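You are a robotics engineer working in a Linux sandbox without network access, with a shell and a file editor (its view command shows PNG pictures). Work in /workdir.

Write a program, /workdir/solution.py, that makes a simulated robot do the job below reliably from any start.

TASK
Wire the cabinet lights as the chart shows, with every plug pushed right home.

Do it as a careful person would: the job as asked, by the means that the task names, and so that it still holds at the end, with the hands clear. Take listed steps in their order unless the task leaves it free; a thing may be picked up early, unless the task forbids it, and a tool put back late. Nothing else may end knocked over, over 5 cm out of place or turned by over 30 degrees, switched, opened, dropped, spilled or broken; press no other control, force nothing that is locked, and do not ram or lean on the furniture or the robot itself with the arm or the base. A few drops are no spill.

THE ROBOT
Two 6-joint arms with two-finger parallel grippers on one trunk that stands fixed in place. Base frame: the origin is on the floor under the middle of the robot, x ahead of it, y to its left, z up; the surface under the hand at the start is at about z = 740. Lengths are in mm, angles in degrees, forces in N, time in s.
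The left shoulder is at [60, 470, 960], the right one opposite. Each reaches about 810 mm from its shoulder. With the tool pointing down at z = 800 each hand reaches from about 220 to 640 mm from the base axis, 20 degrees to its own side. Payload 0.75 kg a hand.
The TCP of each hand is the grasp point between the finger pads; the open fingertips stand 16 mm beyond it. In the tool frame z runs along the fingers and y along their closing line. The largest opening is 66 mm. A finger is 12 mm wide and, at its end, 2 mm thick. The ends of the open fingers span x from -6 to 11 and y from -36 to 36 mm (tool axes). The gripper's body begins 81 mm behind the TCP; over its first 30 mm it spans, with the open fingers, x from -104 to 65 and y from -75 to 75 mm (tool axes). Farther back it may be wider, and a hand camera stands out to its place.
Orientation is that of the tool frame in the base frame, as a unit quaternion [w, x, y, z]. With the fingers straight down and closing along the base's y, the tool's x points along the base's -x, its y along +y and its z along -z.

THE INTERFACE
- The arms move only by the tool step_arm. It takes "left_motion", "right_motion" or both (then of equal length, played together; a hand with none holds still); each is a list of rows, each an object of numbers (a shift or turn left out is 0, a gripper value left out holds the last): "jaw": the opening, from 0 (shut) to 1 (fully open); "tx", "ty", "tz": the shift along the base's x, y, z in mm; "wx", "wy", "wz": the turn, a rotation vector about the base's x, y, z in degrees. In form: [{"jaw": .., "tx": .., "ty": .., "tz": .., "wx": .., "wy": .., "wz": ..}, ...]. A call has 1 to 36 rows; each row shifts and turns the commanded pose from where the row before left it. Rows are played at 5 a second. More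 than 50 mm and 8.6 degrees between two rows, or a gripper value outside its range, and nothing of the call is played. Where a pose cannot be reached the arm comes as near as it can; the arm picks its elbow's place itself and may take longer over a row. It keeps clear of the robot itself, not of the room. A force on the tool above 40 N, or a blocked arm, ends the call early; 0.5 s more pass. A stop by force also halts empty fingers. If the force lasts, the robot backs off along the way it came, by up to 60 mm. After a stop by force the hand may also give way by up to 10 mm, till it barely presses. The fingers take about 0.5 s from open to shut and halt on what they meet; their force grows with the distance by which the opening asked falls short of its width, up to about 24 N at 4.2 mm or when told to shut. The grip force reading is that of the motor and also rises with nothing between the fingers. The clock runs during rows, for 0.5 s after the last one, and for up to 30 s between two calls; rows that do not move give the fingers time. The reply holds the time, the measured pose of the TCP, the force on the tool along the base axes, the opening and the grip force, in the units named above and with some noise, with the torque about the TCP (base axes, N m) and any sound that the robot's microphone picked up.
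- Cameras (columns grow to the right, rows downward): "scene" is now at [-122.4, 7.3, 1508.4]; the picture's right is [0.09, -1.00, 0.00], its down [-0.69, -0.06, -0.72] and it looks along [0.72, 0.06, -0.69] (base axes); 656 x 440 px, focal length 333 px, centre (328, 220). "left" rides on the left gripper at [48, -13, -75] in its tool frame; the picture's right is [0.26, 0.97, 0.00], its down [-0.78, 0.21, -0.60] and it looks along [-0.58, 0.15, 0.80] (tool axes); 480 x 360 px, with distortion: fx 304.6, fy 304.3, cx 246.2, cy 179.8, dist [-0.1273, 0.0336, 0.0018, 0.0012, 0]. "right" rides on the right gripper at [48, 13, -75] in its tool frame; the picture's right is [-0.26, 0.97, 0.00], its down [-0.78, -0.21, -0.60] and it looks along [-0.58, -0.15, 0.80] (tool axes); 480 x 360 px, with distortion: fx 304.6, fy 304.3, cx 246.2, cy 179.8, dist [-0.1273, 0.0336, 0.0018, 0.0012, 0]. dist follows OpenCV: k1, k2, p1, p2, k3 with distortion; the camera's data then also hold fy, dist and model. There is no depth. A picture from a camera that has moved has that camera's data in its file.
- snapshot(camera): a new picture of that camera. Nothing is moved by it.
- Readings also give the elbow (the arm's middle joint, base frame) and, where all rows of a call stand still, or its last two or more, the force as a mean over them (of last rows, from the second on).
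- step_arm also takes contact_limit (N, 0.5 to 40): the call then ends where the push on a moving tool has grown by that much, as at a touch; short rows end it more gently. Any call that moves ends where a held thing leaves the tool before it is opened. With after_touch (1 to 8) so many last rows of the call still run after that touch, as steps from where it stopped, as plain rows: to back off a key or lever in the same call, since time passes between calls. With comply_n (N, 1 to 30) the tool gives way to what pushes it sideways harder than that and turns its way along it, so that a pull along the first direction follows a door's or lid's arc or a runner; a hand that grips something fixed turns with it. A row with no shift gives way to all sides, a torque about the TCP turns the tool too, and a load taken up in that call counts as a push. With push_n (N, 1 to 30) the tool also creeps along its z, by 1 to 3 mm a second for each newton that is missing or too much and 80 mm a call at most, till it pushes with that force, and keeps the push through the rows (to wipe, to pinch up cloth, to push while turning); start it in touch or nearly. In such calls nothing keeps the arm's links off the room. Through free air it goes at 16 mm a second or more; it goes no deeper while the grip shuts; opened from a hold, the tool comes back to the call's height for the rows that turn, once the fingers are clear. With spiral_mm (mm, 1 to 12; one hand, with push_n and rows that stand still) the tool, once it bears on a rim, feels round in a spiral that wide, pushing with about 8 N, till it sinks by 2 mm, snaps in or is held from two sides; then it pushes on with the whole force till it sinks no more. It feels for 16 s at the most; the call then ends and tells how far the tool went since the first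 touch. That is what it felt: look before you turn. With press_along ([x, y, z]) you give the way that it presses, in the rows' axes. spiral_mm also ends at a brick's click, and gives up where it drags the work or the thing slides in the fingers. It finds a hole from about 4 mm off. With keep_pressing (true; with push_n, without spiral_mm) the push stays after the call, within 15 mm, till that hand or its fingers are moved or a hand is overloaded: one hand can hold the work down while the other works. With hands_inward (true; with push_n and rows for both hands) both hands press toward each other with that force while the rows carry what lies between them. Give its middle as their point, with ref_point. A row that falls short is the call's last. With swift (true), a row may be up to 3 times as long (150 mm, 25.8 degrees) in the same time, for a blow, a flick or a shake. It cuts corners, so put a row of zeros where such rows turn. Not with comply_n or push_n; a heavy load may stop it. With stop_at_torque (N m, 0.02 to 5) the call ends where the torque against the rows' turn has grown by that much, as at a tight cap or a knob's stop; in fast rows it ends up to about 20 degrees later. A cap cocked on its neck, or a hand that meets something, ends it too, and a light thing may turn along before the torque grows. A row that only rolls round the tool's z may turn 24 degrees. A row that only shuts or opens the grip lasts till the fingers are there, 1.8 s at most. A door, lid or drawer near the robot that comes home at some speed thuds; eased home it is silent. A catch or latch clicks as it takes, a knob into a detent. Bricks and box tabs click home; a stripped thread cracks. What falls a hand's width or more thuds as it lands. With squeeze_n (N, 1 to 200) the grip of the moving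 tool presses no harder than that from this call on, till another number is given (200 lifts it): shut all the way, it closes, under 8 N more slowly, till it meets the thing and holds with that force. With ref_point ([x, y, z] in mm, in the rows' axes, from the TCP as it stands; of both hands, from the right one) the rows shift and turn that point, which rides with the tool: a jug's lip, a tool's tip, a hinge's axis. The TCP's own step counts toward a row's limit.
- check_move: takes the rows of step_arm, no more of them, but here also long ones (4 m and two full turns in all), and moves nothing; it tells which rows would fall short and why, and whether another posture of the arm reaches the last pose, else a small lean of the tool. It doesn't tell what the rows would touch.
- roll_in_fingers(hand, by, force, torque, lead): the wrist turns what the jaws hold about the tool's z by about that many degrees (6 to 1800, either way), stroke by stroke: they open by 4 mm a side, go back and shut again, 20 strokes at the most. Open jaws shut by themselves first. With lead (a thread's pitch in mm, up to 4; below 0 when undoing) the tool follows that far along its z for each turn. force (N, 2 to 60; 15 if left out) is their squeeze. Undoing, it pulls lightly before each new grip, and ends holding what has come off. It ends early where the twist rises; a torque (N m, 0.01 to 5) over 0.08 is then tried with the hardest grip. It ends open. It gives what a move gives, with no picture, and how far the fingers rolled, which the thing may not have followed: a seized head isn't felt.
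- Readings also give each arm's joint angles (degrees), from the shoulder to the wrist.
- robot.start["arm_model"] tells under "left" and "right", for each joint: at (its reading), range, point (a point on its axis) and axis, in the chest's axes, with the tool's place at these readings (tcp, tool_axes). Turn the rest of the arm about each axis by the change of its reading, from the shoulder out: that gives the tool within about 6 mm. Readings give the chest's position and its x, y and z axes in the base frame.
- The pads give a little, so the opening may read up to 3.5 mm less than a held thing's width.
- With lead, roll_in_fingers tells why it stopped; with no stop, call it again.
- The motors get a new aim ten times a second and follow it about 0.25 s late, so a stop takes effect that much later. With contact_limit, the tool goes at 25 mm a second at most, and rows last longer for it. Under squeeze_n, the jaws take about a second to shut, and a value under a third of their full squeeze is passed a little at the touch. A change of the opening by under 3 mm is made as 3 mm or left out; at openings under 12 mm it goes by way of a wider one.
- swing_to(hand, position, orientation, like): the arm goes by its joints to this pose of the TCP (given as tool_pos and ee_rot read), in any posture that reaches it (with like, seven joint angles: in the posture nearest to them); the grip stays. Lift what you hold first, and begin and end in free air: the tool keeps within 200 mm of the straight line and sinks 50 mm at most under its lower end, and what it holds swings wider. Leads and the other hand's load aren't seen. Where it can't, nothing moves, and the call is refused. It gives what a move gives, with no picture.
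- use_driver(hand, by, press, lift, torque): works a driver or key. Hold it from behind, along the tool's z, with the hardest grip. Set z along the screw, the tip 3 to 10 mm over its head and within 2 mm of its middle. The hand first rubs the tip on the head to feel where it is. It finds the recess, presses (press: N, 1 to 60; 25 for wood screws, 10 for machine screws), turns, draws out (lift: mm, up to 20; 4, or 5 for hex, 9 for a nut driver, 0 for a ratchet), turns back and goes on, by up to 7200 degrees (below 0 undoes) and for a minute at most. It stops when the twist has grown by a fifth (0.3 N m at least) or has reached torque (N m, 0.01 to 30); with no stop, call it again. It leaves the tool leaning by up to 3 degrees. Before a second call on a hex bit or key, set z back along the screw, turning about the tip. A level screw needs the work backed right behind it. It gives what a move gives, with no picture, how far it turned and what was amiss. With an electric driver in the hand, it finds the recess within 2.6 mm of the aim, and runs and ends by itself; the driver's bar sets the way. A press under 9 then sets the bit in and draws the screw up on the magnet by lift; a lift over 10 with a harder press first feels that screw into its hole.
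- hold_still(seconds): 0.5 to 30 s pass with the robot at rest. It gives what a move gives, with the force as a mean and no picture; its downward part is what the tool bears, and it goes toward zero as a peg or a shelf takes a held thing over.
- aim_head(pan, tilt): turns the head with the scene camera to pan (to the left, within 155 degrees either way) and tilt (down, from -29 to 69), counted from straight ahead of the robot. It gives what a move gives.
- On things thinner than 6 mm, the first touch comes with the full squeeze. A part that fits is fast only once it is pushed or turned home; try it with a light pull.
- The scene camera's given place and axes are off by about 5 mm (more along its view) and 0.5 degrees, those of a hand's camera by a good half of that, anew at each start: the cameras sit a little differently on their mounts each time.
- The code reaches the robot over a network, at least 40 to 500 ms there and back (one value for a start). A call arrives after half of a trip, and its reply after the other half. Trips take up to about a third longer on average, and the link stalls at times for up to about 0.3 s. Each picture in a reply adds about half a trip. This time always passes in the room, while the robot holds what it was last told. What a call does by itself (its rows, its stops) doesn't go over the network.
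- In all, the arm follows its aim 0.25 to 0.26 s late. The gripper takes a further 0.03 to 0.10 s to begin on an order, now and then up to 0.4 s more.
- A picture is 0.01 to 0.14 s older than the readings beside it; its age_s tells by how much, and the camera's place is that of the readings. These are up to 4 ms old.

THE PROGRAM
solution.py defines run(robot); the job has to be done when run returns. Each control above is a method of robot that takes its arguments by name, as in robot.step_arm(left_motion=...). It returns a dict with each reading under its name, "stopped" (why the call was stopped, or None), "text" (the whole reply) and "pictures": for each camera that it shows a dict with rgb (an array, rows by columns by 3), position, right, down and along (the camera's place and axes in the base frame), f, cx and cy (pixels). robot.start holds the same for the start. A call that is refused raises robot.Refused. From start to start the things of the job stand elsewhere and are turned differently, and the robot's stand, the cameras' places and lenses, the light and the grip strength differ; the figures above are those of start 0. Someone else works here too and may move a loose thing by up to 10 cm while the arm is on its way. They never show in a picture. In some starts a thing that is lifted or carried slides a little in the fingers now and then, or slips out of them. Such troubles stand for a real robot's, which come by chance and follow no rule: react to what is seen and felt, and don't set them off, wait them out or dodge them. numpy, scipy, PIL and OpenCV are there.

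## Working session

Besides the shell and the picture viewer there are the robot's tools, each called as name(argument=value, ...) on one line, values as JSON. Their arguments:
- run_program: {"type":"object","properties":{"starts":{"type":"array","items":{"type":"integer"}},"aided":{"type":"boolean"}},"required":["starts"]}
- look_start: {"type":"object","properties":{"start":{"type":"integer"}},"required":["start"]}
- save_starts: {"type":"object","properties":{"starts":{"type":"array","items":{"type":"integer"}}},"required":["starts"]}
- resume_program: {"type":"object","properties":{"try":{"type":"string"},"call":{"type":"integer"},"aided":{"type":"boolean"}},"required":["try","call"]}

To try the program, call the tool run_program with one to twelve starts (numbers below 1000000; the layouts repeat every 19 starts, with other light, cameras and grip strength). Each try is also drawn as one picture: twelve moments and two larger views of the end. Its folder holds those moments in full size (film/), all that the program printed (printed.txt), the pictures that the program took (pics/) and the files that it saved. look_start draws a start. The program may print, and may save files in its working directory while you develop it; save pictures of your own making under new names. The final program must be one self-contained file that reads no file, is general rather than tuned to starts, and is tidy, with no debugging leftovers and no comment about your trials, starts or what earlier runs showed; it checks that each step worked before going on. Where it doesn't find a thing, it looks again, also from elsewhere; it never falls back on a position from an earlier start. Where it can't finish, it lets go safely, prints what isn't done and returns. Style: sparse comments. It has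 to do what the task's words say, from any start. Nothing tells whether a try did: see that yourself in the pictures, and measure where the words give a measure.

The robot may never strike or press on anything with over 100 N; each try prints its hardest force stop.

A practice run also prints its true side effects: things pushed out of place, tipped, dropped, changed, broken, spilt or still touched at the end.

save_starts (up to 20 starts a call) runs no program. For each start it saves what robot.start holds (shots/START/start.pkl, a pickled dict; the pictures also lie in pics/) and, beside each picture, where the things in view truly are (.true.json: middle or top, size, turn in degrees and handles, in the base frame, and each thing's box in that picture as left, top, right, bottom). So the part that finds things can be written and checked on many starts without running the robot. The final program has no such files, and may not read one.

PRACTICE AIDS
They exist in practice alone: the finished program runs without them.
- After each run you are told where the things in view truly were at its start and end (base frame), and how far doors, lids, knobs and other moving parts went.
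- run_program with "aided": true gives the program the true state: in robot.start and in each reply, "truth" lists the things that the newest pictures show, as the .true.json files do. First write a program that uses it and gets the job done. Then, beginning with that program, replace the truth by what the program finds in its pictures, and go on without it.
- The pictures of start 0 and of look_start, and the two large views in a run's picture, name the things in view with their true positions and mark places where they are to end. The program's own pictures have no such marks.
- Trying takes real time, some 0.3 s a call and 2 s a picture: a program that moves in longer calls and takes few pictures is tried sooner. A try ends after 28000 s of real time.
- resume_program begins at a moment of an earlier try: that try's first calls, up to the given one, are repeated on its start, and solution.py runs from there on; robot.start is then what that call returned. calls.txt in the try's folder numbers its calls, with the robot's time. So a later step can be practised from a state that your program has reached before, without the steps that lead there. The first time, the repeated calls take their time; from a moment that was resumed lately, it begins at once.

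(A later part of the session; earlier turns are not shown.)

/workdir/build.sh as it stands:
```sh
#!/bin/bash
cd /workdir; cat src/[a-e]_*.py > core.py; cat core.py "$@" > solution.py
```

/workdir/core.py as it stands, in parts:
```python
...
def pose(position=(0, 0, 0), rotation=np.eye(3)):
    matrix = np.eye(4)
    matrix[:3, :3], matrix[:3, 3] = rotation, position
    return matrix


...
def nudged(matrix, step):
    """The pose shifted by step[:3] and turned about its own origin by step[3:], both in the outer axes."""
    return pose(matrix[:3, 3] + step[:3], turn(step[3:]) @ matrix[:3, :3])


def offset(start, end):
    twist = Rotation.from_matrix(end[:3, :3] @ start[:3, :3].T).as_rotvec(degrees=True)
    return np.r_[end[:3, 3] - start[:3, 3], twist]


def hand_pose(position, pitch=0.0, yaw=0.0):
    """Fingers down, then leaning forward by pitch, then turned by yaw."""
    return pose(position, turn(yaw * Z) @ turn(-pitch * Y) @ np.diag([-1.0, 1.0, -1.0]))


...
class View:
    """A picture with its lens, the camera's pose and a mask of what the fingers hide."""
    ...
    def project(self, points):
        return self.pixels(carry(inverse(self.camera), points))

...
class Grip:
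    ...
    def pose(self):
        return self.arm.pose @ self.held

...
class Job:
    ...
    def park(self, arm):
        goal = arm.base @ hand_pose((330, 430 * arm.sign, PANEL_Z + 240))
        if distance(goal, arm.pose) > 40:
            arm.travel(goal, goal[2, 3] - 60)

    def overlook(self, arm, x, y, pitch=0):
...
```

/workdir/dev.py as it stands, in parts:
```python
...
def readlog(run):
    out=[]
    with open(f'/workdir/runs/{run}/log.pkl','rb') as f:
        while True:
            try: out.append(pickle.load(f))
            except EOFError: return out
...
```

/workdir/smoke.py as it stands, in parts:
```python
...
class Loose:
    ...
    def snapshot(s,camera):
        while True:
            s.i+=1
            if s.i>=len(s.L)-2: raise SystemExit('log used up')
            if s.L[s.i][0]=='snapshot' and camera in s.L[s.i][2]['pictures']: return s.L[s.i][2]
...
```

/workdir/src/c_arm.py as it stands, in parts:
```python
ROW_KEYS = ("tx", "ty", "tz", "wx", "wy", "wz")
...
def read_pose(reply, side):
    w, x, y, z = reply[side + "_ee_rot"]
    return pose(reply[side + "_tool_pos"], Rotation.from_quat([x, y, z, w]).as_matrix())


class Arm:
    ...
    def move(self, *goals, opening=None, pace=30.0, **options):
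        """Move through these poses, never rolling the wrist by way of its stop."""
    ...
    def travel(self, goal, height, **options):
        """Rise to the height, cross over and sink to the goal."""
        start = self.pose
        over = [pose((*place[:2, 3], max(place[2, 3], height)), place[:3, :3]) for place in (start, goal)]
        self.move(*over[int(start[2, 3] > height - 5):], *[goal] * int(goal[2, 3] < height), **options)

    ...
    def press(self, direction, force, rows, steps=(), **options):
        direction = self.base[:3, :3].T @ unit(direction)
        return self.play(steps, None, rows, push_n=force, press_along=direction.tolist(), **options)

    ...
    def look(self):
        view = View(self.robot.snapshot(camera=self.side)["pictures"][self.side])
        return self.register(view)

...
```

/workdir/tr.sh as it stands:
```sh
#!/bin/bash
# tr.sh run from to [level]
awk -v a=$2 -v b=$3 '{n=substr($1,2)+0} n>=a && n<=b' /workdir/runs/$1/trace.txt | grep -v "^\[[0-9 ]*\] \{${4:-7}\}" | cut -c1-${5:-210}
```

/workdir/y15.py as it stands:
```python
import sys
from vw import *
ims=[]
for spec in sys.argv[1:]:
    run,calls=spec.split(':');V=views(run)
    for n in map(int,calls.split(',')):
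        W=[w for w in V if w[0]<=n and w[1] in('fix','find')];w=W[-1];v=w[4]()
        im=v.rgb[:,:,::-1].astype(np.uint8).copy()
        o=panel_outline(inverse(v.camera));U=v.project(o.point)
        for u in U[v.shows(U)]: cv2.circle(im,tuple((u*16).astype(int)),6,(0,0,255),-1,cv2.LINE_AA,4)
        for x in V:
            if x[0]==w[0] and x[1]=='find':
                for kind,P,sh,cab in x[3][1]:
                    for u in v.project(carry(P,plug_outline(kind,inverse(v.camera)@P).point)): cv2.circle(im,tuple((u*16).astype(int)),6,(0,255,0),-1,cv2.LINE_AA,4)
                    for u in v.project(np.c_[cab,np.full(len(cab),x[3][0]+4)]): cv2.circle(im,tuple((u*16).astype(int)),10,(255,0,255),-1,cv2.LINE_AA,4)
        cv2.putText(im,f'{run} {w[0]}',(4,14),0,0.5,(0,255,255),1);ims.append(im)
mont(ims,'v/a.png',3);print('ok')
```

```bash
cd /workdir && python - <<'E'
from dev import readlog
import numpy as np
L=readlog('012_start44')
for n in (229,230,231,247):
    name,k,o=L[n]
    print(n,k if n==230 else '');print(o['text']);print()
E
grep -n "" runs/012_start44/calls.txt | sed -n 229,233p | cut -c1-200; ls runs/012_start44 runs/012_start44/film | head -40
```

```text
229 
time_s: 306.7
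left_tool_pos: [372.7, -51.7, 848.0]
left_ee_rot: [0.051, -0.004, 0.999, 0.003]
left_ft_force: [-2.8, 6.7, 0.8]
left_moment: [-0.15, -0.14, 0.03]
left_opening: 24.9
left_grasp_force: 0.1
left_joint angles: [60.8, 68.3, 0.0, 15.7, -5.3, 93.4, 60.9]
left_elbow: [207.0, 206.8, 1015.2]
right_tool_pos: [313.4, -239.9, 768.7]
right_ee_rot: [0.044, -0.052, 0.976, 0.205]
right_ft_force: [-1.6, -0.6, 0.3]
right_moment: [0.01, -0.04, -0.04]
right_opening: 0.0
right_grasp_force: 25.4
right_joint angles: [31.9, 19.5, 0.0, 135.5, 65.3, 19.9, -35.7]
right_elbow: [193.1, -387.1, 1222.9]
left joints allow a turn about the tool's z of: [230.0, -110.0]
chest position: [0.2, -0.0, 960.1]
chest axes: [[1.0, 0.0, 0.0], [0.0, 1.0, 0.0], [0.0, 0.0, 1.0]]
head pan, tilt: [1.7, 43.2]
stops so far: 1, the hardest at 40 N

230 {'left_motion': [{'tx': 0.7220207262305153, 'ty': 0.41274355596796025, 'tz': 22.696838908006068, 'wx': 0.11643363695539236, 'wy': -0.20836129874982146, 'wz': 0.025075433568086884}, {'tx': -4.787247895574066e-15, 'ty': 9.548729252322643e-16, 'tz': 22.619780050592343, 'wx': 0.0, 'wy': 0.0, 'wz': 0.0}, {'tx': -4.787247895574066e-15, 'ty': 9.548729252322643e-16, 'tz': 22.619780050592343, 'wx': 0.0, 'wy': 0.0, 'wz': 0.0}, {'tx': -4.787247895574066e-15, 'ty': 9.548729252322643e-16, 'tz': 22.619780050592343, 'wx': 0.0, 'wy': 0.0, 'wz': 0.0}, {'tx': -2.4643985549082235, 'ty': 28.498708783471155, 'tz': 3.529411764705885, 'wx': 0.06729102707716608, 'wy': 0.2820681706585003, 'wz': 0.028774533897583953}, {'tx': -2.4643985549082235, 'ty': 28.498708783471155, 'tz': 3.529411764705885, 'wx': 0.06729102707716608, 'wy': 0.2820681706585003, 'wz': 0.028774533897583953}, {'tx': -2.4643985549082235, 'ty': 28.498708783471155, 'tz': 3.529411764705885, 'wx': 0.06729102707716608, 'wy': 0.2820681706585003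, 'wz': 0.028774533897583953}, {'tx': -2.4643985549082235, 'ty': 28.498708783471155, 'tz': 3.529411764705885, 'wx': 0.06729102707716608, 'wy': 0.2820681706585003, 'wz': 0.028774533897583953}, {'tx': -2.4643985549082235, 'ty': 28.498708783471155, 'tz': 3.529411764705885, 'wx': 0.06729102707716608, 'wy': 0.2820681706585003, 'wz': 0.028774533897583953}, {'tx': -2.4643985549082235, 'ty': 28.498708783471155, 'tz': 3.529411764705885, 'wx': 0.06729102707716608, 'wy': 0.2820681706585003, 'wz': 0.028774533897583953}, {'tx': -2.4643985549082235, 'ty': 28.498708783471155, 'tz': 3.529411764705885, 'wx': 0.06729102707716608, 'wy': 0.2820681706585003, 'wz': 0.028774533897583953}, {'tx': -2.4643985549082235, 'ty': 28.498708783471155, 'tz': 3.529411764705885, 'wx': 0.06729102707716608, 'wy': 0.2820681706585003, 'wz': 0.028774533897583953}, {'tx': -2.4643985549082235, 'ty': 28.498708783471155, 'tz': 3.529411764705885, 'wx': 0.06729102707716608, 'wy': 0.2820681706585003, 'wz': 0.028774533897583953}, {'tx': -2.4643985549082235, 'ty': 28.498708783471155, 'tz': 3.529411764705885, 'wx': 0.06729102707716608, 'wy': 0.2820681706585003, 'wz': 0.028774533897583953}, {'tx': -2.4643985549082235, 'ty': 28.498708783471155, 'tz': 3.529411764705885, 'wx': 0.06729102707716608, 'wy': 0.2820681706585003, 'wz': 0.028774533897583953}, {'tx': -2.4643985549082235, 'ty': 28.498708783471155, 'tz': 3.529411764705885, 'wx': 0.06729102707716608, 'wy': 0.2820681706585003, 'wz': 0.028774533897583953}, {'tx': -2.4643985549082235, 'ty': 28.498708783471155, 'tz': 3.529411764705885, 'wx': 0.06729102707716608, 'wy': 0.2820681706585003, 'wz': 0.028774533897583953}, {'tx': -2.4643985549082235, 'ty': 28.498708783471155, 'tz': 3.529411764705885, 'wx': 0.06729102707716608, 'wy': 0.2820681706585003, 'wz': 0.028774533897583953},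 {'tx': -2.4643985549082235, 'ty': 28.498708783471155, 'tz': 3.529411764705885, 'wx': 0.06729102707716608, 'wy': 0.2820681706585003, 'wz': 0.028774533897583953}, {'tx': -2.4643985549082235, 'ty': 28.498708783471155, 'tz': 3.529411764705885, 'wx': 0.06729102707716608, 'wy': 0.2820681706585003, 'wz': 0.028774533897583953}, {'tx': -2.4643985549082235, 'ty': 28.498708783471155, 'tz': 3.529411764705885, 'wx': 0.06729102707716608, 'wy': 0.2820681706585003, 'wz': 0.028774533897583953}, {'tx': 0.0}]}
time_s: 307.5
left_tool_pos: [372.2, -51.4, 862.7]
left_ee_rot: [0.053, -0.004, 0.999, 0.0]
left_ft_force: [-2.2, 3.8, 1.7]
left_moment: [-0.16, -0.13, -0.03]
left_opening: 24.9
left_grasp_force: 0.1
left_joint angles: [60.8, 67.9, 0.0, 13.6, -5.3, 95.4, 60.6]
left_elbow: [206.1, 207.9, 1017.2]
left hand out of reach, approached as far as the arm can: row 1 (row 1: joint 2 at its end (1 is at the shoulder); short by 12.0 mm and 0.0 degrees)
right_tool_pos: [313.4, -239.9, 768.7]
right_ee_rot: [0.044, -0.052, 0.976, 0.205]
right_ft_force: [-0.2, 0.3, -0.6]
right_moment: [0.03, 0.04, -0.09]
right_opening: 0.0
right_grasp_force: 25.5
right_joint angles: [31.9, 19.5, 0.0, 135.5, 65.3, 19.9, -35.7]
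right_elbow: [193.1, -387.1, 1222.9]
left joints allow a turn about the tool's z of: [230.0, -110.0]
chest position: [0.2, -0.0, 960.1]
chest axes: [[1.0, 0.0, 0.0], [0.0, 1.0, 0.0], [0.0, 0.0, 1.0]]
head pan, tilt: [1.7, 43.2]
stops so far: 1, the hardest at 40 N

231 
time_s: 309.7
left_tool_pos: [381.2, -44.0, 861.7]
left_ee_rot: [0.053, -0.015, 0.998, 0.006]
left_ft_force: [0.7, 10.8, 2.3]
left_moment: [-1.1, 0.1, 0.03]
left_opening: 24.9
left_grasp_force: 0.0
left_joint angles: [59.8, 68.3, 0.0, 13.1, -5.7, 96.1, 60.8]
left_elbow: [210.9, 210.0, 1015.9]
right_tool_pos: [363.2, -161.2, 896.9]
right_ee_rot: [0.038, -0.056, 0.993, 0.101]
right_ft_force: [-8.3, -17.7, -1.3]
right_moment: [0.7, -0.27, -0.11]
right_opening: 64.4
right_grasp_force: 0.1
right_joint angles: [42.7, 14.3, 0.0, 104.4, 7.9, 50.7, 31.8]
right_elbow: [156.9, -381.0, 1236.0]
right hand out of reach, approached as far as the arm can: row 8 (row 8: the arm would meet the other arm; short by 15.0 mm and 2.0 degrees)
right joints allow a turn about the tool's z of: [140.0, 0.0]
chest position: [0.2, -0.0, 960.1]
chest axes: [[1.0, 0.0, 0.0], [0.0, 1.0, 0.0], [0.0, 0.0, 1.0]]
head pan, tilt: [1.7, 43.2]
stops so far: 1, the hardest at 40 N

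247 
time_s: 337.0
left_tool_pos: [371.0, -51.8, 860.5]
left_ee_rot: [0.051, -0.004, 0.999, 0.002]
left_ft_force: [-1.4, 2.4, 1.2]
left_moment: [-0.15, -0.1, 0.02]
left_opening: 24.9
left_grasp_force: 0.0
left_joint angles: [60.9, 68.6, 0.0, 12.8, -5.3, 95.9, 60.6]
left_elbow: [205.9, 206.8, 1013.9]
right_tool_pos: [517.0, -122.4, 823.9]
right_ee_rot: [0.147, -0.058, 0.987, -0.022]
right_ft_force: [12.1, 10.0, -3.4]
right_moment: [0.03, 0.04, -0.01]
right_opening: 11.8
right_grasp_force: 33.1
right_joint angles: [41.5, 45.2, 0.0, 67.3, -14.7, 56.5, 41.6]
right_elbow: [251.2, -300.9, 1129.0]
right hand out of reach, approached as far as the arm can: row 11 (row 11: the arm would meet the other arm; short by 12.0 mm and 0.0 degrees)
right joints allow a turn about the tool's z of: [130.0, -80.0]
chest position: [0.2, -0.0, 960.1]
chest axes: [[1.0, 0.0, 0.0], [0.0, 1.0, 0.0], [0.0, 0.0, 1.0]]
head pan, tilt: [1.7, 43.2]
stops so far: 1, the hardest at 40 N

229:229 306.7 s step_arm
230:230 307.5 s step_arm
231:231 309.7 s step_arm
232:232 309.8 s snapshot
233:233 318.0 s step_arm
runs/012_start44:
calls.txt
film
film.png
log.pkl
pics
printed.txt
solution.py
trace.txt
views.pkl

runs/012_start44/film:
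00_0s.png
01_48s.png
02_92s.png
03_132s.png
04_195s.png
05_280s.png
06_339s.png
07_447s.png
08_550s.png
09_619s.png
10_686s.png
11_770s.png
```

```bash
cd /workdir && for s in 38 41 42 44 47 52 55; do echo == $s; grep "!!" runs/012_start$s/trace.txt | sed -E 's/approached as far as the arm can//; s/^\[([0-9]+) [0-9]+\] +!! /\1 /' | cut -c1-170 | head -14; done; python - <<'E'
from dev import readlog
L=readlog('012_start44')
m=L[0][2]['arm_model']['left']
for k,v in m.items(): print(k,v)
print(L[0][2]['arm_model']['right']['range'])
E
```

```text
== 38
== 41
== 42
== 44
== 47
== 52
== 55
at [-38.54, 4.18, 0.0, 102.37, -0.01, 75.59, -38.51]
range [[-175.0, 175.0], [-104.0, 70.0], [0.0, 0.0], [2.0, 178.0], [-175.0, 175.0], [-105.0, 126.0], [-175.0, 175.0]]
point [[60.0, 470.0, -48.1], [60.0, 470.0, 0.0], [60.0, 470.0, 0.0], [123.6, 520.6, 294.9], [273.5, 640.1, 237.9], [348.5, 699.8, 209.4], [345.4, 697.4, 104.7]]
axis [[0.0, 0.0, -1.0], [-0.6231, 0.7822, 0.0], [0.0, 0.0, 0.0], [-0.6231, 0.7822, 0.0], [-0.7498, -0.5972, 0.2849], [-0.623, 0.7822, 0.0001], [0.0293, 0.0232, 0.9993]]
slides [False, False, False, False, False, False, False]
tcp [342.7, 695.2, 9.8]
tool_axes [[-0.9996, -0.001, 0.0286], [-0.0016, 0.9997, -0.0231], [-0.0285, -0.0232, -0.9993]]
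[[-175.0, 175.0], [-104.0, 70.0], [0.0, 0.0], [2.0, 178.0], [-175.0, 175.0], [-105.0, 126.0], [-175.0, 175.0]]
```

```bash
cd /workdir && cat > odd.py <<'E'
import sys,re
from dev import readlog
for run in sys.argv[1:]:
    L=readlog(run);print('==',run,len(L));last=None;cnt=0
    for n,(name,k,o) in enumerate(L):
        if name in('start','snapshot'): continue
        for l in o['text'].split('\n'):
            if re.match(r'(left|right)_|chest|head |time|stops so|(left|right) joints allow',l) or not l: continue
            if 'push_n' in k and not 'out of reach' in l and not o.get('stopped'): continue
            l=l.replace('approached as far as the arm can','').replace('hand out of reach, : ','OOR ')
            key=re.sub(r'[\d.]+','',l)
            cnt+=1
            if cnt<=14: print(n,'press' if 'push_n' in k else '',l[:150])
    print('total',cnt)
E
python odd.py 012_start{38,41,42,47,52,55}
```

```text
== 012_start38 673
95 press the left tool went since the first touch: [9.9, -0.5, -0.3]
95 press stopped in row 10 (left hand): it sank and bears again, or is held from two sides; the commanded pose is now the measured one
434 press the right tool went since the first touch: [7.6, -0.7, -0.5]
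434 press stopped in row 10 (right hand): it sank and bears again, or is held from two sides; the commanded pose is now the measured one
total 4
== 012_start41 778
354  left OOR row 2 (row 2: the arm would meet the robot's body; short by 14.0 mm and 0.0 degrees)
355  left OOR row 1 (row 1: the arm would meet the robot's body; short by 10.0 mm and 1.0 degrees)
356  left OOR row 1 (row 1: the arm would meet the robot's body; short by 13.0 mm and 1.0 degrees)
357  left OOR row 1 (row 1: the arm would meet the robot's body; short by 12.0 mm and 1.0 degrees)
364  left OOR row 1 (row 1: the arm would meet the robot's body; short by 9.0 mm and 2.0 degrees)
366  left OOR row 1 (row 1: the arm would meet the robot's body; short by 9.0 mm and 3.0 degrees)
375  left OOR row 1 (row 1: the arm would meet the robot's body; short by 17.0 mm and 2.0 degrees)
376  left OOR row 1 (row 1: the arm would meet the robot's body; short by 11.0 mm and 1.0 degrees)
377  left OOR row 1 (row 1: the arm would meet the robot's body; short by 12.0 mm and 1.0 degrees)
379  left OOR row 1 (row 1: the arm would meet the robot's body; short by 13.0 mm and 1.0 degrees)
392  left OOR row 1 (row 1: the arm would meet the robot's body; short by 5.0 mm and 1.0 degrees)
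407 press heard: snap
407 press stopped in row 13 (left hand): the force on the tool passed its limit at 40 N (the readings are from after the stop); the commanded pose is now the me
412  left OOR row 5 (row 5: the arm is stretched; short by 7.0 mm and 0.0 degrees)
total 25
== 012_start42 687
48 press the left tool went since the first touch: [16.3, -0.2, 1.1]
48 press stopped in row 10 (left hand): it sank and bears again, or is held from two sides; the commanded pose is now the measured one
99 press stopped in row 4 (left hand): the force on the tool passed its limit at 40 N (the readings are from after the stop); the commanded pose is now the mea
101 press stopped in row 5 (left hand): the force on the tool passed its limit at 40 N (the readings are from after the stop); the commanded pose is now the mea
297 press the left tool went since the first touch: [10.1, 0.2, 1.0]
297 press stopped in row 10 (left hand): it sank and bears again, or is held from two sides; the commanded pose is now the measured one
461 press heard: snap
461 press stopped in row 9 (right hand): the force on the tool passed its limit at 40 N (the readings are from after the stop); the commanded pose is now the me
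total 8
== 012_start47 621
44 press the left tool went since the first touch: [17.7, -0.4, 0.8]
44 press stopped in row 10 (left hand): it sank and bears again, or is held from two sides; the commanded pose is now the measured one
92 press the left tool went since the first touch: [10.1, -0.8, 0.9]
92 press stopped in row 10 (left hand): it sank and bears again, or is held from two sides; the commanded pose is now the measured one
146 press heard: snap
146 press stopped in row 13 (left hand): the force on the tool passed its limit at 40 N (the readings are from after the stop); the commanded pose is now the me
499 press the right tool went since the first touch: [8.7, 0.2, 0.4]
499 press stopped in row 10 (right hand): it sank and bears again, or is held from two sides; the commanded pose is now the measured one
570 press stopped in row 4 (right hand): the force on the tool passed its limit at 40 N (the readings are from after the stop); the commanded pose is now the me
572 press stopped in row 6 (right hand): the force on the tool passed its limit at 40 N (the readings are from after the stop); the commanded pose is now the me
573 press stopped in row 6 (right hand): the force on the tool passed its limit at 40 N (the readings are from after the stop); the commanded pose is now the me
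575 press stopped in row 6 (right hand): the force on the tool passed its limit at 40 N (the readings are from after the stop); the commanded pose is now the me
total 12
== 012_start52 498
305  left OOR row 1 (row 1: the arm can't take that pose from this posture; short by 0.0 mm and 4.0 degrees)
total 1
== 012_start55 614
405 press the left tool went since the first touch: [6.5, 0.2, 0.8]
405 press stopped in row 10 (left hand): it sank and bears again, or is held from two sides; the commanded pose is now the measured one
total 2
```

```bash
cd /workdir && sed -i 's/if cnt<=14:/if cnt<=40:/' odd.py && python odd.py 012_start41 | tail -n +14 | grep -v "first touch\|it sank" | cut -c1-130; python odd.py 012_start44 | grep -v "first touch\|it sank" | cut -c1-130 | head -5; ./tr.sh 012_start41 334 412 5 200 | cut -c1-200 | head -60
```

```text
407 press stopped in row 13 (left hand): the force on the tool passed its limit at 40 N (the readings are from after the stop); th
412  left OOR row 5 (row 5: the arm is stretched; short by 7.0 mm and 0.0 degrees)
428  right OOR row 16 (row 16: the arm would meet the other arm; short by 14.0 mm and 0.0 degrees)
430  right OOR row 1 (row 1: the arm would meet the other arm; short by 33.0 mm and 3.0 degrees)
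431  right OOR row 1 (row 1: the arm would meet the other arm; short by 23.0 mm and 2.0 degrees)
432  right OOR row 1 (row 1: the arm would meet the other arm; short by 23.0 mm and 2.0 degrees)
433  right OOR row 1 (row 1: the arm would meet the other arm; short by 25.0 mm and 2.0 degrees)
total 25
== 012_start44 567
225 press heard: snap
225 press stopped in row 5 (left hand): the force on the tool passed its limit at 40 N (the readings are from after the stop); the
230  left OOR row 1 (row 1: joint 2 at its end (1 is at the shoulder); short by 12.0 mm and 0.0 degrees)
231  right OOR row 8 (row 8: the arm would meet the other arm; short by 15.0 mm and 2.0 degrees)
[334 573] plugs 0.0 [174.3  64.6   6.5] h13 d0 0.95 35 [];
[334 573] FIND ('white', ['splitter A'], 'lamp A') [174.3  64.6   6.5] h13 d0 splitter A
[339 587]   measure [175.5  64.    6.5] h13 d0 | err [-0.5 -1.6  0.5] true d0
[342 591]   measure [175.5  64.2   7.1] h13 d3 | err [-0.5 -1.3  1. ] true d0
[346 598]    press left 3 [464.4, 29.7, 784.3] [-2.26, 3.77, 0.44]
[347 600]    press left 7 [465.5, 28.0, 776.6] [0.22, -0.88, 6.01]
[349 602] grasp left True 12.1 p23 share 0.55 [-1.2 -0.2  9.5] [177.8  55.5   8.9] h14 d5 | err [-2.2 -1.   1.8] true d0
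[358 617] carry_over done
[362 627]    press right 20 [395.2, -317.6, 775.1] [4.02, -1.24, 19.14]
[362 627] hold_panel done
[368 634]    press left 7 [261.7, -83.7, 788.0] [-4.97, 14.85, 2.96]
[369 634]   TOUCH scale 0.997 [  0.5 -56.5  19.6]
[381 649]    press left 7 [260.3, -90.8, 786.1] [-3.55, 14.36, 3.68]
[382 649]   TOUCH scale 1.012 [ -0.  -65.3  16.1]
[383 657]    press left 10 [262.0, -97.5, 793.5] [-10.97, 8.87, 1.15] the left tool went since the first touch: [0.4, -3.4, 9.1]
[405 681] enter done
[406 686]    press left 15 [271.8, -85.1, 781.2] [-14.24, 12.91, 2.64]
[407 689]    press left 21 [276.2, -84.3, 781.7] [-22.12, 12.64, 5.26] heard: snap stopped in row 13 (left hand): the force on the tool passed its limit at 40 N (the readings are from after the stop);
[409 692]    press left 1 [276.2, -84.4, 782.0] [-5.31, 16.11, 0.08]
[411 695] HOME splitter A
```

```bash
cd /workdir && ./tr.sh 012_start41 599 780 5 170 | grep -v "press\|plugs" | cut -c1-170 | head -50; cat runs/012_start41/printed.txt
```

```text
[599 1064] FIND ('white', ['splitter C'], 'lamp C') [ 165.8 -352.9    6.5] h-29 d0 splitter C
[601 1069]   measure [ 166.9 -354.5    6.5] h-30 d0 | err [-1.4  0.5  0.5] true d0
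[606 1076]   measure [ 166.5 -354.4    6.5] h-31 d0 | err [-1.8  0.6  0.5] true d0
[614 1088] grasp right False 11.9 p3 share 0.77 [-6.5 -0.4 21.5] [ 168.4 -355.7    4.5] h-30 d0 | err [ 0.2 -0.7 -2.5] true d0
[618 1096] set_down done
[620 1099] FIND ('white', ['splitter C'], 'lamp C') [ 174.4 -330.1    6.5] h-29 d0 splitter C
[622 1105]   measure [ 174.6 -330.6    6.5] h-29 d0 | err [-2.6  0.4 -0.5] true d-1
[626 1110]   measure [ 174.  -330.7    6.5] h-29 d0 | err [-3.3  0.4 -0.5] true d-1
[633 1121] grasp right True 12.1 p5 share 0.41 [ 1.2 -0.2 14.4] [ 176.6 -327.4    5.9] h-29 d-0 | err [-2.7 -0.3 -1.1] true d-1
[640 1135] carry_over done
[644 1145] hold_panel done
[665 1168]   TOUCH scale 0.990 [   0.7 -125.9   13.8]
[681 1186]   TOUCH scale 0.999 [   0.2 -125.5   10.5]
[704 1229]   TOUCH scale 0.994 [   0.5 -125.1   11.9]
[730 1275]   TOUCH scale 0.984 [   0.7 -125.5   13.7]
[732 1282] enter done
[746 1323] NOT HOME splitter C
[752 1334] depth splitter C 13.269586763108673
[752 1334] secure done
[754 1338] depth lamp C 14.283125666311602
[754 1338] depth lamp B 14.22057870111501
[754 1338] depth splitter C 13.492211620508677
[756 1341] depth splitter B 13.959394102111524
[756 1341] depth splitter A 14.212868848264744
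[756 1341] depth splitter IN None
[761 1347] depth splitter IN 30.227616266905393
[761 1347] secure done
[761 1347] depth lamp A 13.808197942358916
[764 1356] depth switch OUT None
[768 1361] depth switch OUT None
[770 1363] depth switch OUT None
[770 1363] secure done
[770 1363] depth switch IN None
[776 1372] depth switch IN 30.046572858386618
[776 1372] secure done
[776 1372] depth driver OUT 30.254721675865945
[776 1372] inspect done
[777 1376] END real 3385 cpu 77
All plugs are home.
```

View /workdir/runs/012_start41/film.png

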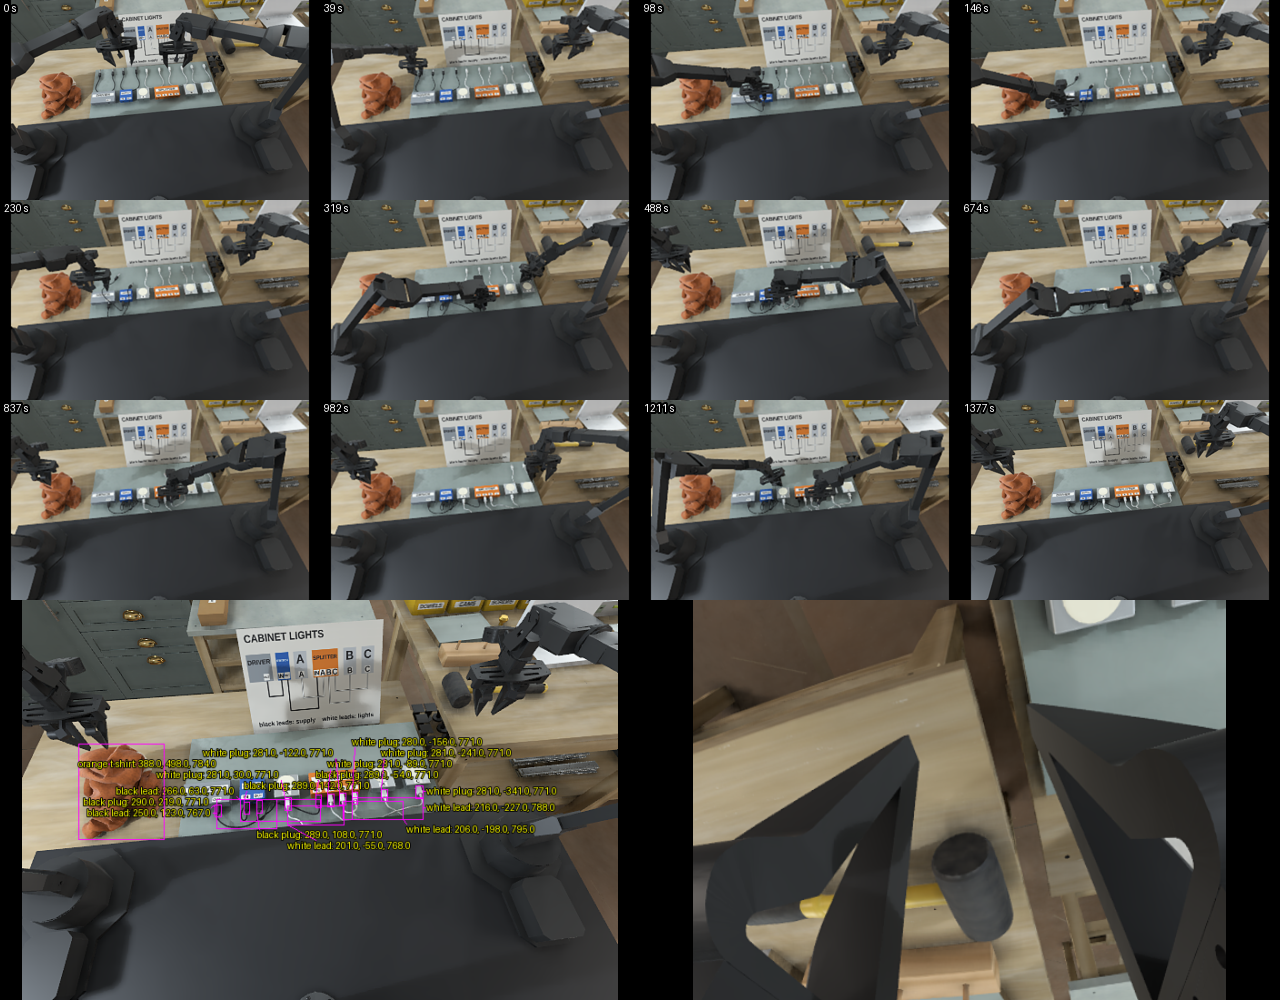

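```bash
cd /workdir && python y15.py 012_start41:754,756,764 012_start42:680 012_start38:665,667; ls runs/012_start41/film; python - <<'E'
from dev import readlog
L=readlog('012_start41')
for t in L[0][2]['truth']: print({k:v for k,v in t.items() if k not in('box',)})
E
```

```text
ok
00_0s.png
01_39s.png
02_98s.png
03_146s.png
04_230s.png
05_319s.png
06_488s.png
07_674s.png
08_837s.png
09_982s.png
10_1211s.png
11_1377s.png
{'name': 'black lead', 'centre': [413.0, 250.0, 761.0], 'corners': [[385.0, 299.0, 760.0], [381.0, 205.0, 760.0], [481.0, 210.0, 764.0], [481.0, 290.0, 764.0]], 'top_z': 765.0}
{'name': 'black plug', 'centre': [512.0, 290.0, 764.0], 'size': [13.0, 13.0, 66.0], 'yaw': -90.0, 'tilt': 90, 'foot_top_z': [758.0, 771.0]}
{'name': 'black plug', 'centre': [512.0, 210.0, 764.0], 'size': [13.0, 13.0, 66.0], 'yaw': -90.0, 'tilt': 90, 'foot_top_z': [758.0, 771.0]}
{'name': 'black lead', 'centre': [413.0, 105.0, 761.0], 'corners': [[385.0, 154.0, 760.0], [381.0, 60.0, 760.0], [481.0, 65.0, 764.0], [481.0, 145.0, 764.0]], 'top_z': 765.0}
{'name': 'black plug', 'centre': [512.0, 145.0, 764.0], 'size': [13.0, 13.0, 66.0], 'yaw': -90.0, 'tilt': 90, 'foot_top_z': [758.0, 771.0]}
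{'name': 'black plug', 'centre': [512.0, 65.0, 764.0], 'size': [13.0, 13.0, 66.0], 'yaw': -90.0, 'tilt': 90, 'foot_top_z': [758.0, 771.0]}
{'name': 'white lead', 'centre': [413.0, -40.0, 761.0], 'corners': [[385.0, 9.0, 760.0], [381.0, -85.0, 760.0], [481.0, -80.0, 764.0], [481.0, 0.0, 764.0]], 'top_z': 765.0}
{'name': 'white plug', 'centre': [504.0, 0.0, 764.0], 'size': [13.0, 13.0, 50.0], 'yaw': -90.0, 'tilt': 90, 'foot_top_z': [758.0, 771.0]}
{'name': 'white plug', 'centre': [504.0, -80.0, 764.0], 'size': [13.0, 13.0, 50.0], 'yaw': -90.0, 'tilt': 90, 'foot_top_z': [758.0, 771.0]}
{'name': 'white lead', 'centre': [413.0, -185.0, 761.0], 'corners': [[385.0, -136.0, 760.0], [381.0, -230.0, 760.0], [481.0, -225.0, 764.0], [481.0, -145.0, 764.0]], 'top_z': 765.0}
{'name': 'white plug', 'centre': [504.0, -145.0, 764.0], 'size': [13.0, 13.0, 50.0], 'yaw': -90.0, 'tilt': 90, 'foot_top_z': [758.0, 771.0]}
{'name': 'white plug', 'centre': [504.0, -225.0, 764.0], 'size': [13.0, 13.0, 50.0], 'yaw': -90.0, 'tilt': 90, 'foot_top_z': [758.0, 771.0]}
{'name': 'white lead', 'centre': [413.0, -330.0, 761.0], 'corners': [[385.0, -281.0, 760.0], [381.0, -375.0, 760.0], [481.0, -370.0, 764.0], [481.0, -290.0, 764.0]], 'top_z': 765.0}
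{'name': 'white plug', 'centre': [504.0, -290.0, 764.0], 'size': [13.0, 13.0, 50.0], 'yaw': -90.0, 'tilt': 90, 'foot_top_z': [758.0, 771.0]}
{'name': 'white plug', 'centre': [504.0, -370.0, 764.0], 'size': [13.0, 13.0, 50.0], 'yaw': -90.0, 'tilt': 90, 'foot_top_z': [758.0, 771.0]}
{'name': 'light panel', 'centre': [353.0, -40.0, 762.0], 'size': [724.0, 395.0, 44.0], 'yaw': -90.0, 'tilt': 0, 'foot_top_z': [740.0, 784.0]}
```

View /workdir/v/a.png

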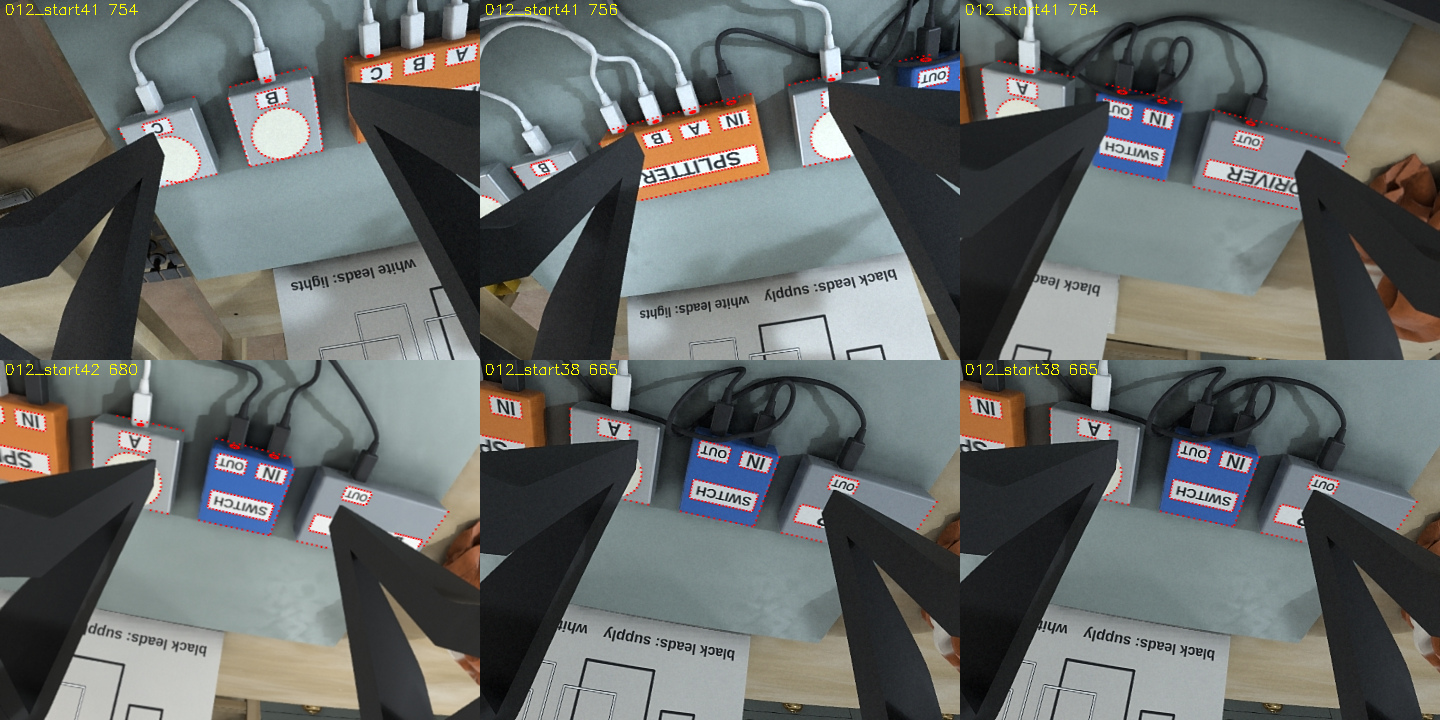

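```bash
cd /workdir && python - <<'E'
from dev import readlog
import numpy as np
for run in ('012_start41','012_start47'):
    L=readlog(run);seen={}
    for n,(name,k,o) in list(enumerate(L))[-30:]:
        if name=='snapshot':
            for t in o.get('truth',[]):
                if 'lead' in t['name']: seen[(t['name'],round(t['centre'][1]/20))]=(n,t['centre'],t['corners'],t['top_z'])
    print(run)
    for k,v in seen.items(): print(k,v)
from core import *
L=readlog('012_start41');p=L[0][2]['pictures']['scene'];v=View(p)
im=cv2.resize(p['rgb'][:,:,::-1],None,fx=2,fy=2,interpolation=cv2.INTER_CUBIC)
for x,z,c in ((130,880,(0,0,255)),(150,880,(0,255,0)),(130,740,(255,0,0))):
    for u in v.project(np.array([(x,y,z) for y in range(-600,601,40)])): cv2.circle(im,tuple((2*u).astype(int)),2,c,-1)
cv2.imwrite('v/a.png',im)
E
```

```text
012_start41
('black lead', 3) (776, [266.0, 63.0, 771.0], [[242.0, 152.0, 767.0], [240.0, -51.0, 771.0], [258.0, -54.0, 771.0], [273.0, 146.0, 783.0]], 787.0)
('black lead', 6) (776, [250.0, 123.0, 767.0], [[232.0, 201.0, 770.0], [279.0, 67.0, 761.0], [289.0, 64.0, 770.0], [259.0, 219.0, 771.0]], 783.0)
('white lead', -3) (776, [201.0, -55.0, 768.0], [[179.0, -22.0, 774.0], [172.0, -116.0, 760.0], [258.0, -89.0, 771.0], [258.0, 30.0, 771.0]], 777.0)
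('white lead', -10) (776, [206.0, -198.0, 795.0], [[188.0, -155.0, 804.0], [184.0, -259.0, 807.0], [258.0, -241.0, 771.0], [258.0, -122.0, 770.0]], 824.0)
('white lead', -11) (776, [216.0, -227.0, 788.0], [[201.0, -148.0, 800.0], [240.0, -339.0, 769.0], [258.0, -341.0, 771.0], [257.0, -156.0, 772.0]], 808.0)
012_start47
('black lead', 13) (619, [296.0, 251.0, 777.0], [[251.0, 249.0, 788.0], [357.0, 192.0, 771.0], [357.0, 271.0, 771.0], [266.0, 297.0, 761.0]], 802.0)
('black lead', 4) (619, [301.0, 89.0, 777.0], [[268.0, 142.0, 765.0], [338.0, -2.0, 769.0], [357.0, -3.0, 771.0], [357.0, 158.0, 771.0]], 799.0)
('white lead', 3) (619, [349.0, 53.0, 777.0], [[333.0, -35.0, 771.0], [356.0, -38.0, 771.0], [352.0, 118.0, 760.0], [332.0, 126.0, 774.0]], 798.0)
('white lead', -8) (619, [297.0, -151.0, 766.0], [[273.0, -120.0, 769.0], [266.0, -207.0, 760.0], [357.0, -189.0, 771.0], [357.0, -71.0, 771.0]], 773.0)
('white lead', -9) (619, [302.0, -182.0, 770.0], [[271.0, -116.0, 770.0], [335.0, -286.0, 765.0], [357.0, -289.0, 771.0], [357.0, -106.0, 772.0]], 774.0)
```

View /workdir/v/a.png

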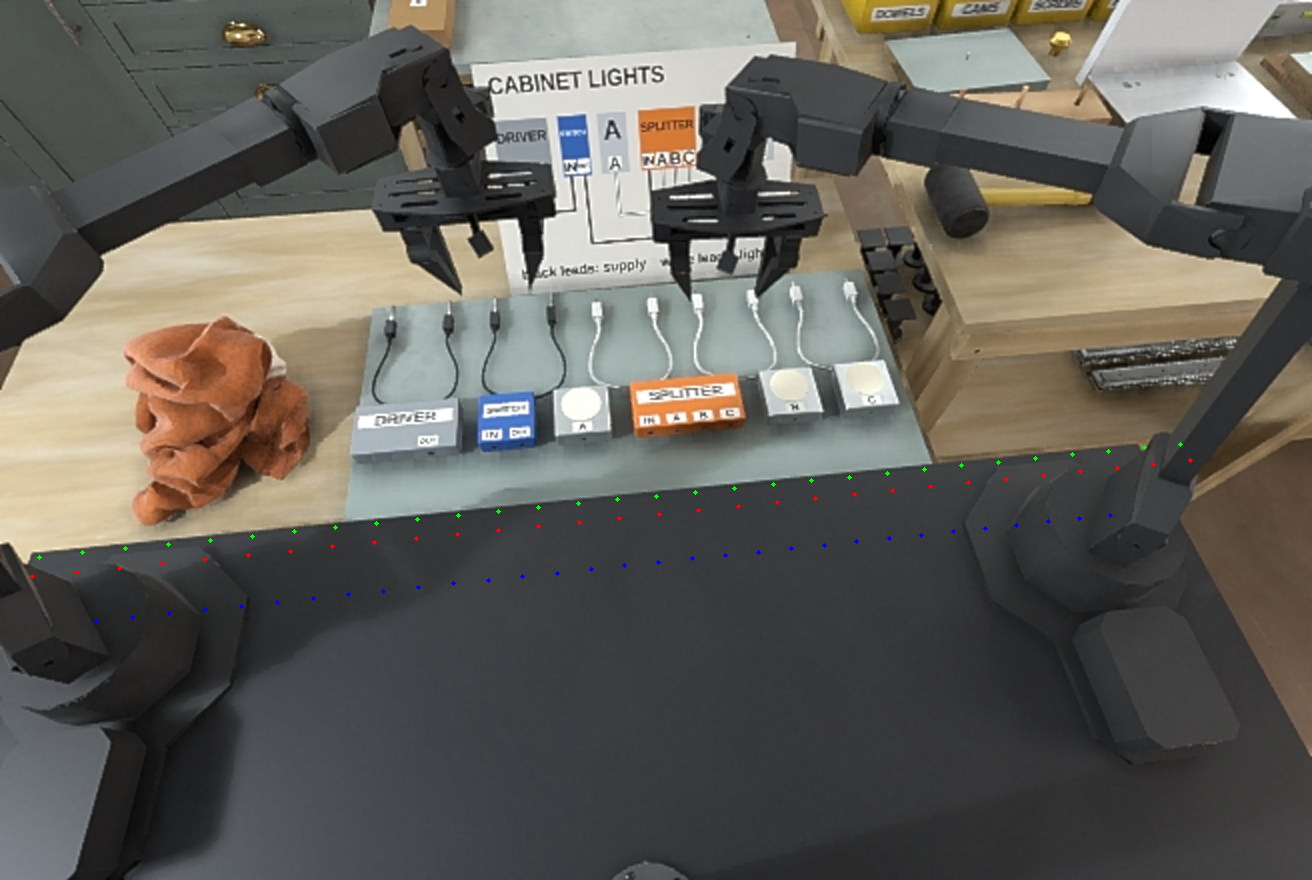

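```bash
cd /workdir && cat > probe1.py <<'E'

import pickle
np.set_printoptions(precision=1,suppress=True,linewidth=200)
def run(robot):
    job=Job(robot);L,R=job.arms
    job.park(L);job.park(R)
    def rows_to(arm,goals):
        cur=read_pose(arm.reply,arm.side);rows=[]
        for g in goals:
            rows.append(dict(zip(ROW_KEYS,map(float,offset(cur,g)))));cur=g
        return rows
    xs=np.arange(330,170,-5)
    for y in (300,150,50,-30,-90):
        for pitch in (-12,0,10,20,30):
            goals=[hand_pose((330,min(y+100,300),900),pitch)]+[hand_pose((x,y,775),pitch) for x in xs]
            t=robot.check_move(left_motion=rows_to(L,goals))['text']
            print(y,pitch,t[:200].replace('\n',' | '))
    for z in (850,950):
      for pitch in (-25,0,20):
        goals=[hand_pose((330,200,950),pitch)]+[hand_pose((x,100,z),pitch) for x in xs]
        print('z',z,pitch,robot.check_move(left_motion=rows_to(L,goals))['text'][:200].replace('\n',' | '))
    for p in ((260,330,860),(300,330,900)):
        L.move(L.base@hand_pose(p,35,-100));L.look()
    L.move(L.base@hand_pose((330,250,900),20,-150));L.look()
    job.park(L)
    job.overlook(L,0,60)
    def where():
        o=robot.snapshot(camera='scene')
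        print([(t['name'],t['centre'],t['yaw']) for t in o['truth'] if 'lead' not in t['name'] and 'plug' not in t['name']])
    where()
    L.travel(hand_pose((-20,30,22)),80,opening=0)
    for f in (5,8,12,16):
        r=L.press(X,f,15);print(f,L.pose[:3,3],r.get('left_mean force'));where()
    L.press(X,1,5);L.move(nudged(L.pose,np.r_[-10,0,60,0,0,0]));job.park(L);where()
E
./build.sh probe1.py
```

```text
(no output)
```

run_program(starts=[3], aided=true)

```text
start 3: the program crashed; ended at 52 s after 56 calls; force stops 0; side effects: none; picture: runs/013_start3/film.png
truly, at the start (base frame, mm): black lead middle [413.0, 250.0, 761.0]; black plug middle [512.0, 290.0, 764.0], turned -90.0 degrees; black plug middle [512.0, 210.0, 764.0], turned -90.0 degrees; black lead middle [413.0, 105.0, 761.0]; black plug middle [512.0, 145.0, 764.0], turned -90.0 degrees; black plug middle [512.0, 65.0, 764.0], turned -90.0 degrees; white lead middle [413.0, -40.0, 761.0]; white plug middle [504.0, 0.0, 764.0], turned -90.0 degrees; white plug middle [504.0, -80.0, 764.0], turned -90.0 degrees; white lead middle [413.0, -185.0, 761.0]; white plug middle [504.0, -145.0, 764.0], turned -90.0 degrees; white plug middle [504.0, -225.0, 764.0], turned -90.0 degrees; white lead middle [413.0, -330.0, 761.0]; white plug middle [504.0, -290.0, 764.0], turned -90.0 degrees; white plug middle [504.0, -370.0, 764.0], turned -90.0 degrees; light panel middle [353.0, -40.0, 762.0], turned -90.0 degrees
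truly, at the end (base frame, mm): black lead middle [413.0, 250.0, 761.0]; black plug middle [512.0, 290.0, 764.0], turned -90.0 degrees; black plug middle [512.0, 210.0, 764.0], turned -90.0 degrees; black lead middle [413.0, 105.0, 761.0]; black plug middle [512.0, 145.0, 764.0], turned -90.0 degrees; black plug middle [512.0, 65.0, 764.0], turned -90.0 degrees; white lead middle [413.0, -40.0, 761.0]; white plug middle [504.0, 0.0, 764.0], turned -90.0 degrees; white plug middle [504.0, -80.0, 764.0], turned -90.0 degrees; white lead middle [413.0, -185.0, 761.0]; white plug middle [504.0, -145.0, 764.0], turned -90.0 degrees; white plug middle [504.0, -225.0, 764.0], turned -90.0 degrees; white lead middle [413.0, -330.0, 761.0]; white plug middle [504.0, -290.0, 764.0], turned -90.0 degrees; white plug middle [504.0, -370.0, 764.0], turned -90.0 degrees; orange t-shirt middle [388.0, 498.0, 784.0], its own corners (two of the hem, then the upper outer ends) [[380.0, 592.0, 743.0], [406.0, 488.0, 742.0], [259.0, 579.0, 752.0], [447.0, 567.0, 741.0]], the middle of its top edge [356.0, 388.0, 745.0], 12% lying open
d would fall short: row 13, 14, 15, 16, 17, 18, 19, 20, 21, 22, 23, 24, 25, 26, 27, 28, 29, 30, 31, 32, 33 (row 13: the arm would meet the robot's body; short by 6.0 mm and 0.0 degrees; no cle
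-90 -12 left hand would fall short: row 2, 3, 4, 5, 6, 7, 8, 9, 10, 11, 12, 13, 14, 15, 29, 30, 31, 32, 33 (row 2: joint 2 at its end (1 is at the shoulder); short by 58.0 mm and 0.0 degrees; no clear posture
-90 0 left hand would fall short: row 2, 3, 4, 5, 6, 27, 28, 29, 30, 31, 32, 33 (row 2: joint 2 at its end (1 is at the shoulder); short by 21.0 mm and 0.0 degrees; no clear posture reaches the last pose fr
-90 10 left hand would fall short: row 25, 26, 27, 28, 29, 30, 31, 32, 33 (row 25: the arm would meet the robot's body; short by 4.0 mm and 0.0 degrees; no clear posture reaches the last pose from here)
-90 20 left hand would fall short: row 15, 16, 17, 18, 19, 20, 21, 22, 23, 24, 25, 26, 27, 28, 29, 30, 31, 32, 33 (row 15: the arm would meet the robot's body; short by 5.0 mm and 0.0 degrees; no clear postu
-90 30 left hand would fall short: row 13, 14, 15, 16, 17, 18, 19, 20, 21, 22, 23, 24, 25, 26, 27, 28, 29, 30, 31, 32, 33 (row 13: the arm would meet the robot's body; short by 5.0 mm and 0.0 degrees; no cle
z 850 -25 every row is in reach
z 850 0 every row is in reach
z 850 20 every row is in reach
z 950 -25 every row is in reach
z 950 0 every row is in reach
z 950 20 every row is in reach
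[('light panel', [353.0, -40.0, 762.0], -90.0)]
5 [-9.  29.6 17.1] [-8.62, 12.07, 3.92]
[('light panel', [353.0, -40.0, 762.0], -90.0)]
8 [-9.  29.1 17.1] [-13.9, 16.07, 5.68]
[('light panel', [353.0, -40.0, 762.0], -90.0)]
12 [-8.8 27.5 16.9] [-17.58, 18.15, 7.17]
[('light panel', [353.0, -40.0, 762.0], -90.0)]
16 [-9.  25.7 16.9] [-21.78, 19.76, 9.45]
[('light panel', [353.0, -40.0, 762.0], -90.0)]
Traceback (most recent call last):
  File "solution.py", line 1446, in run
    L.press(X,1,5);L.move(nudged(L.pose,np.r_[-10,0,60,0,0,0]));job.park(L);where()
                                                                            ~~~~~^^
  File "solution.py", line 1441, in where
    print([(t['name'],t['centre'],t['yaw']) for t in o['truth'] if 'lead' not in t['name'] and 'plug' not in t['name']])
                                  ~^^^^^^^
KeyError: 'yaw'
```

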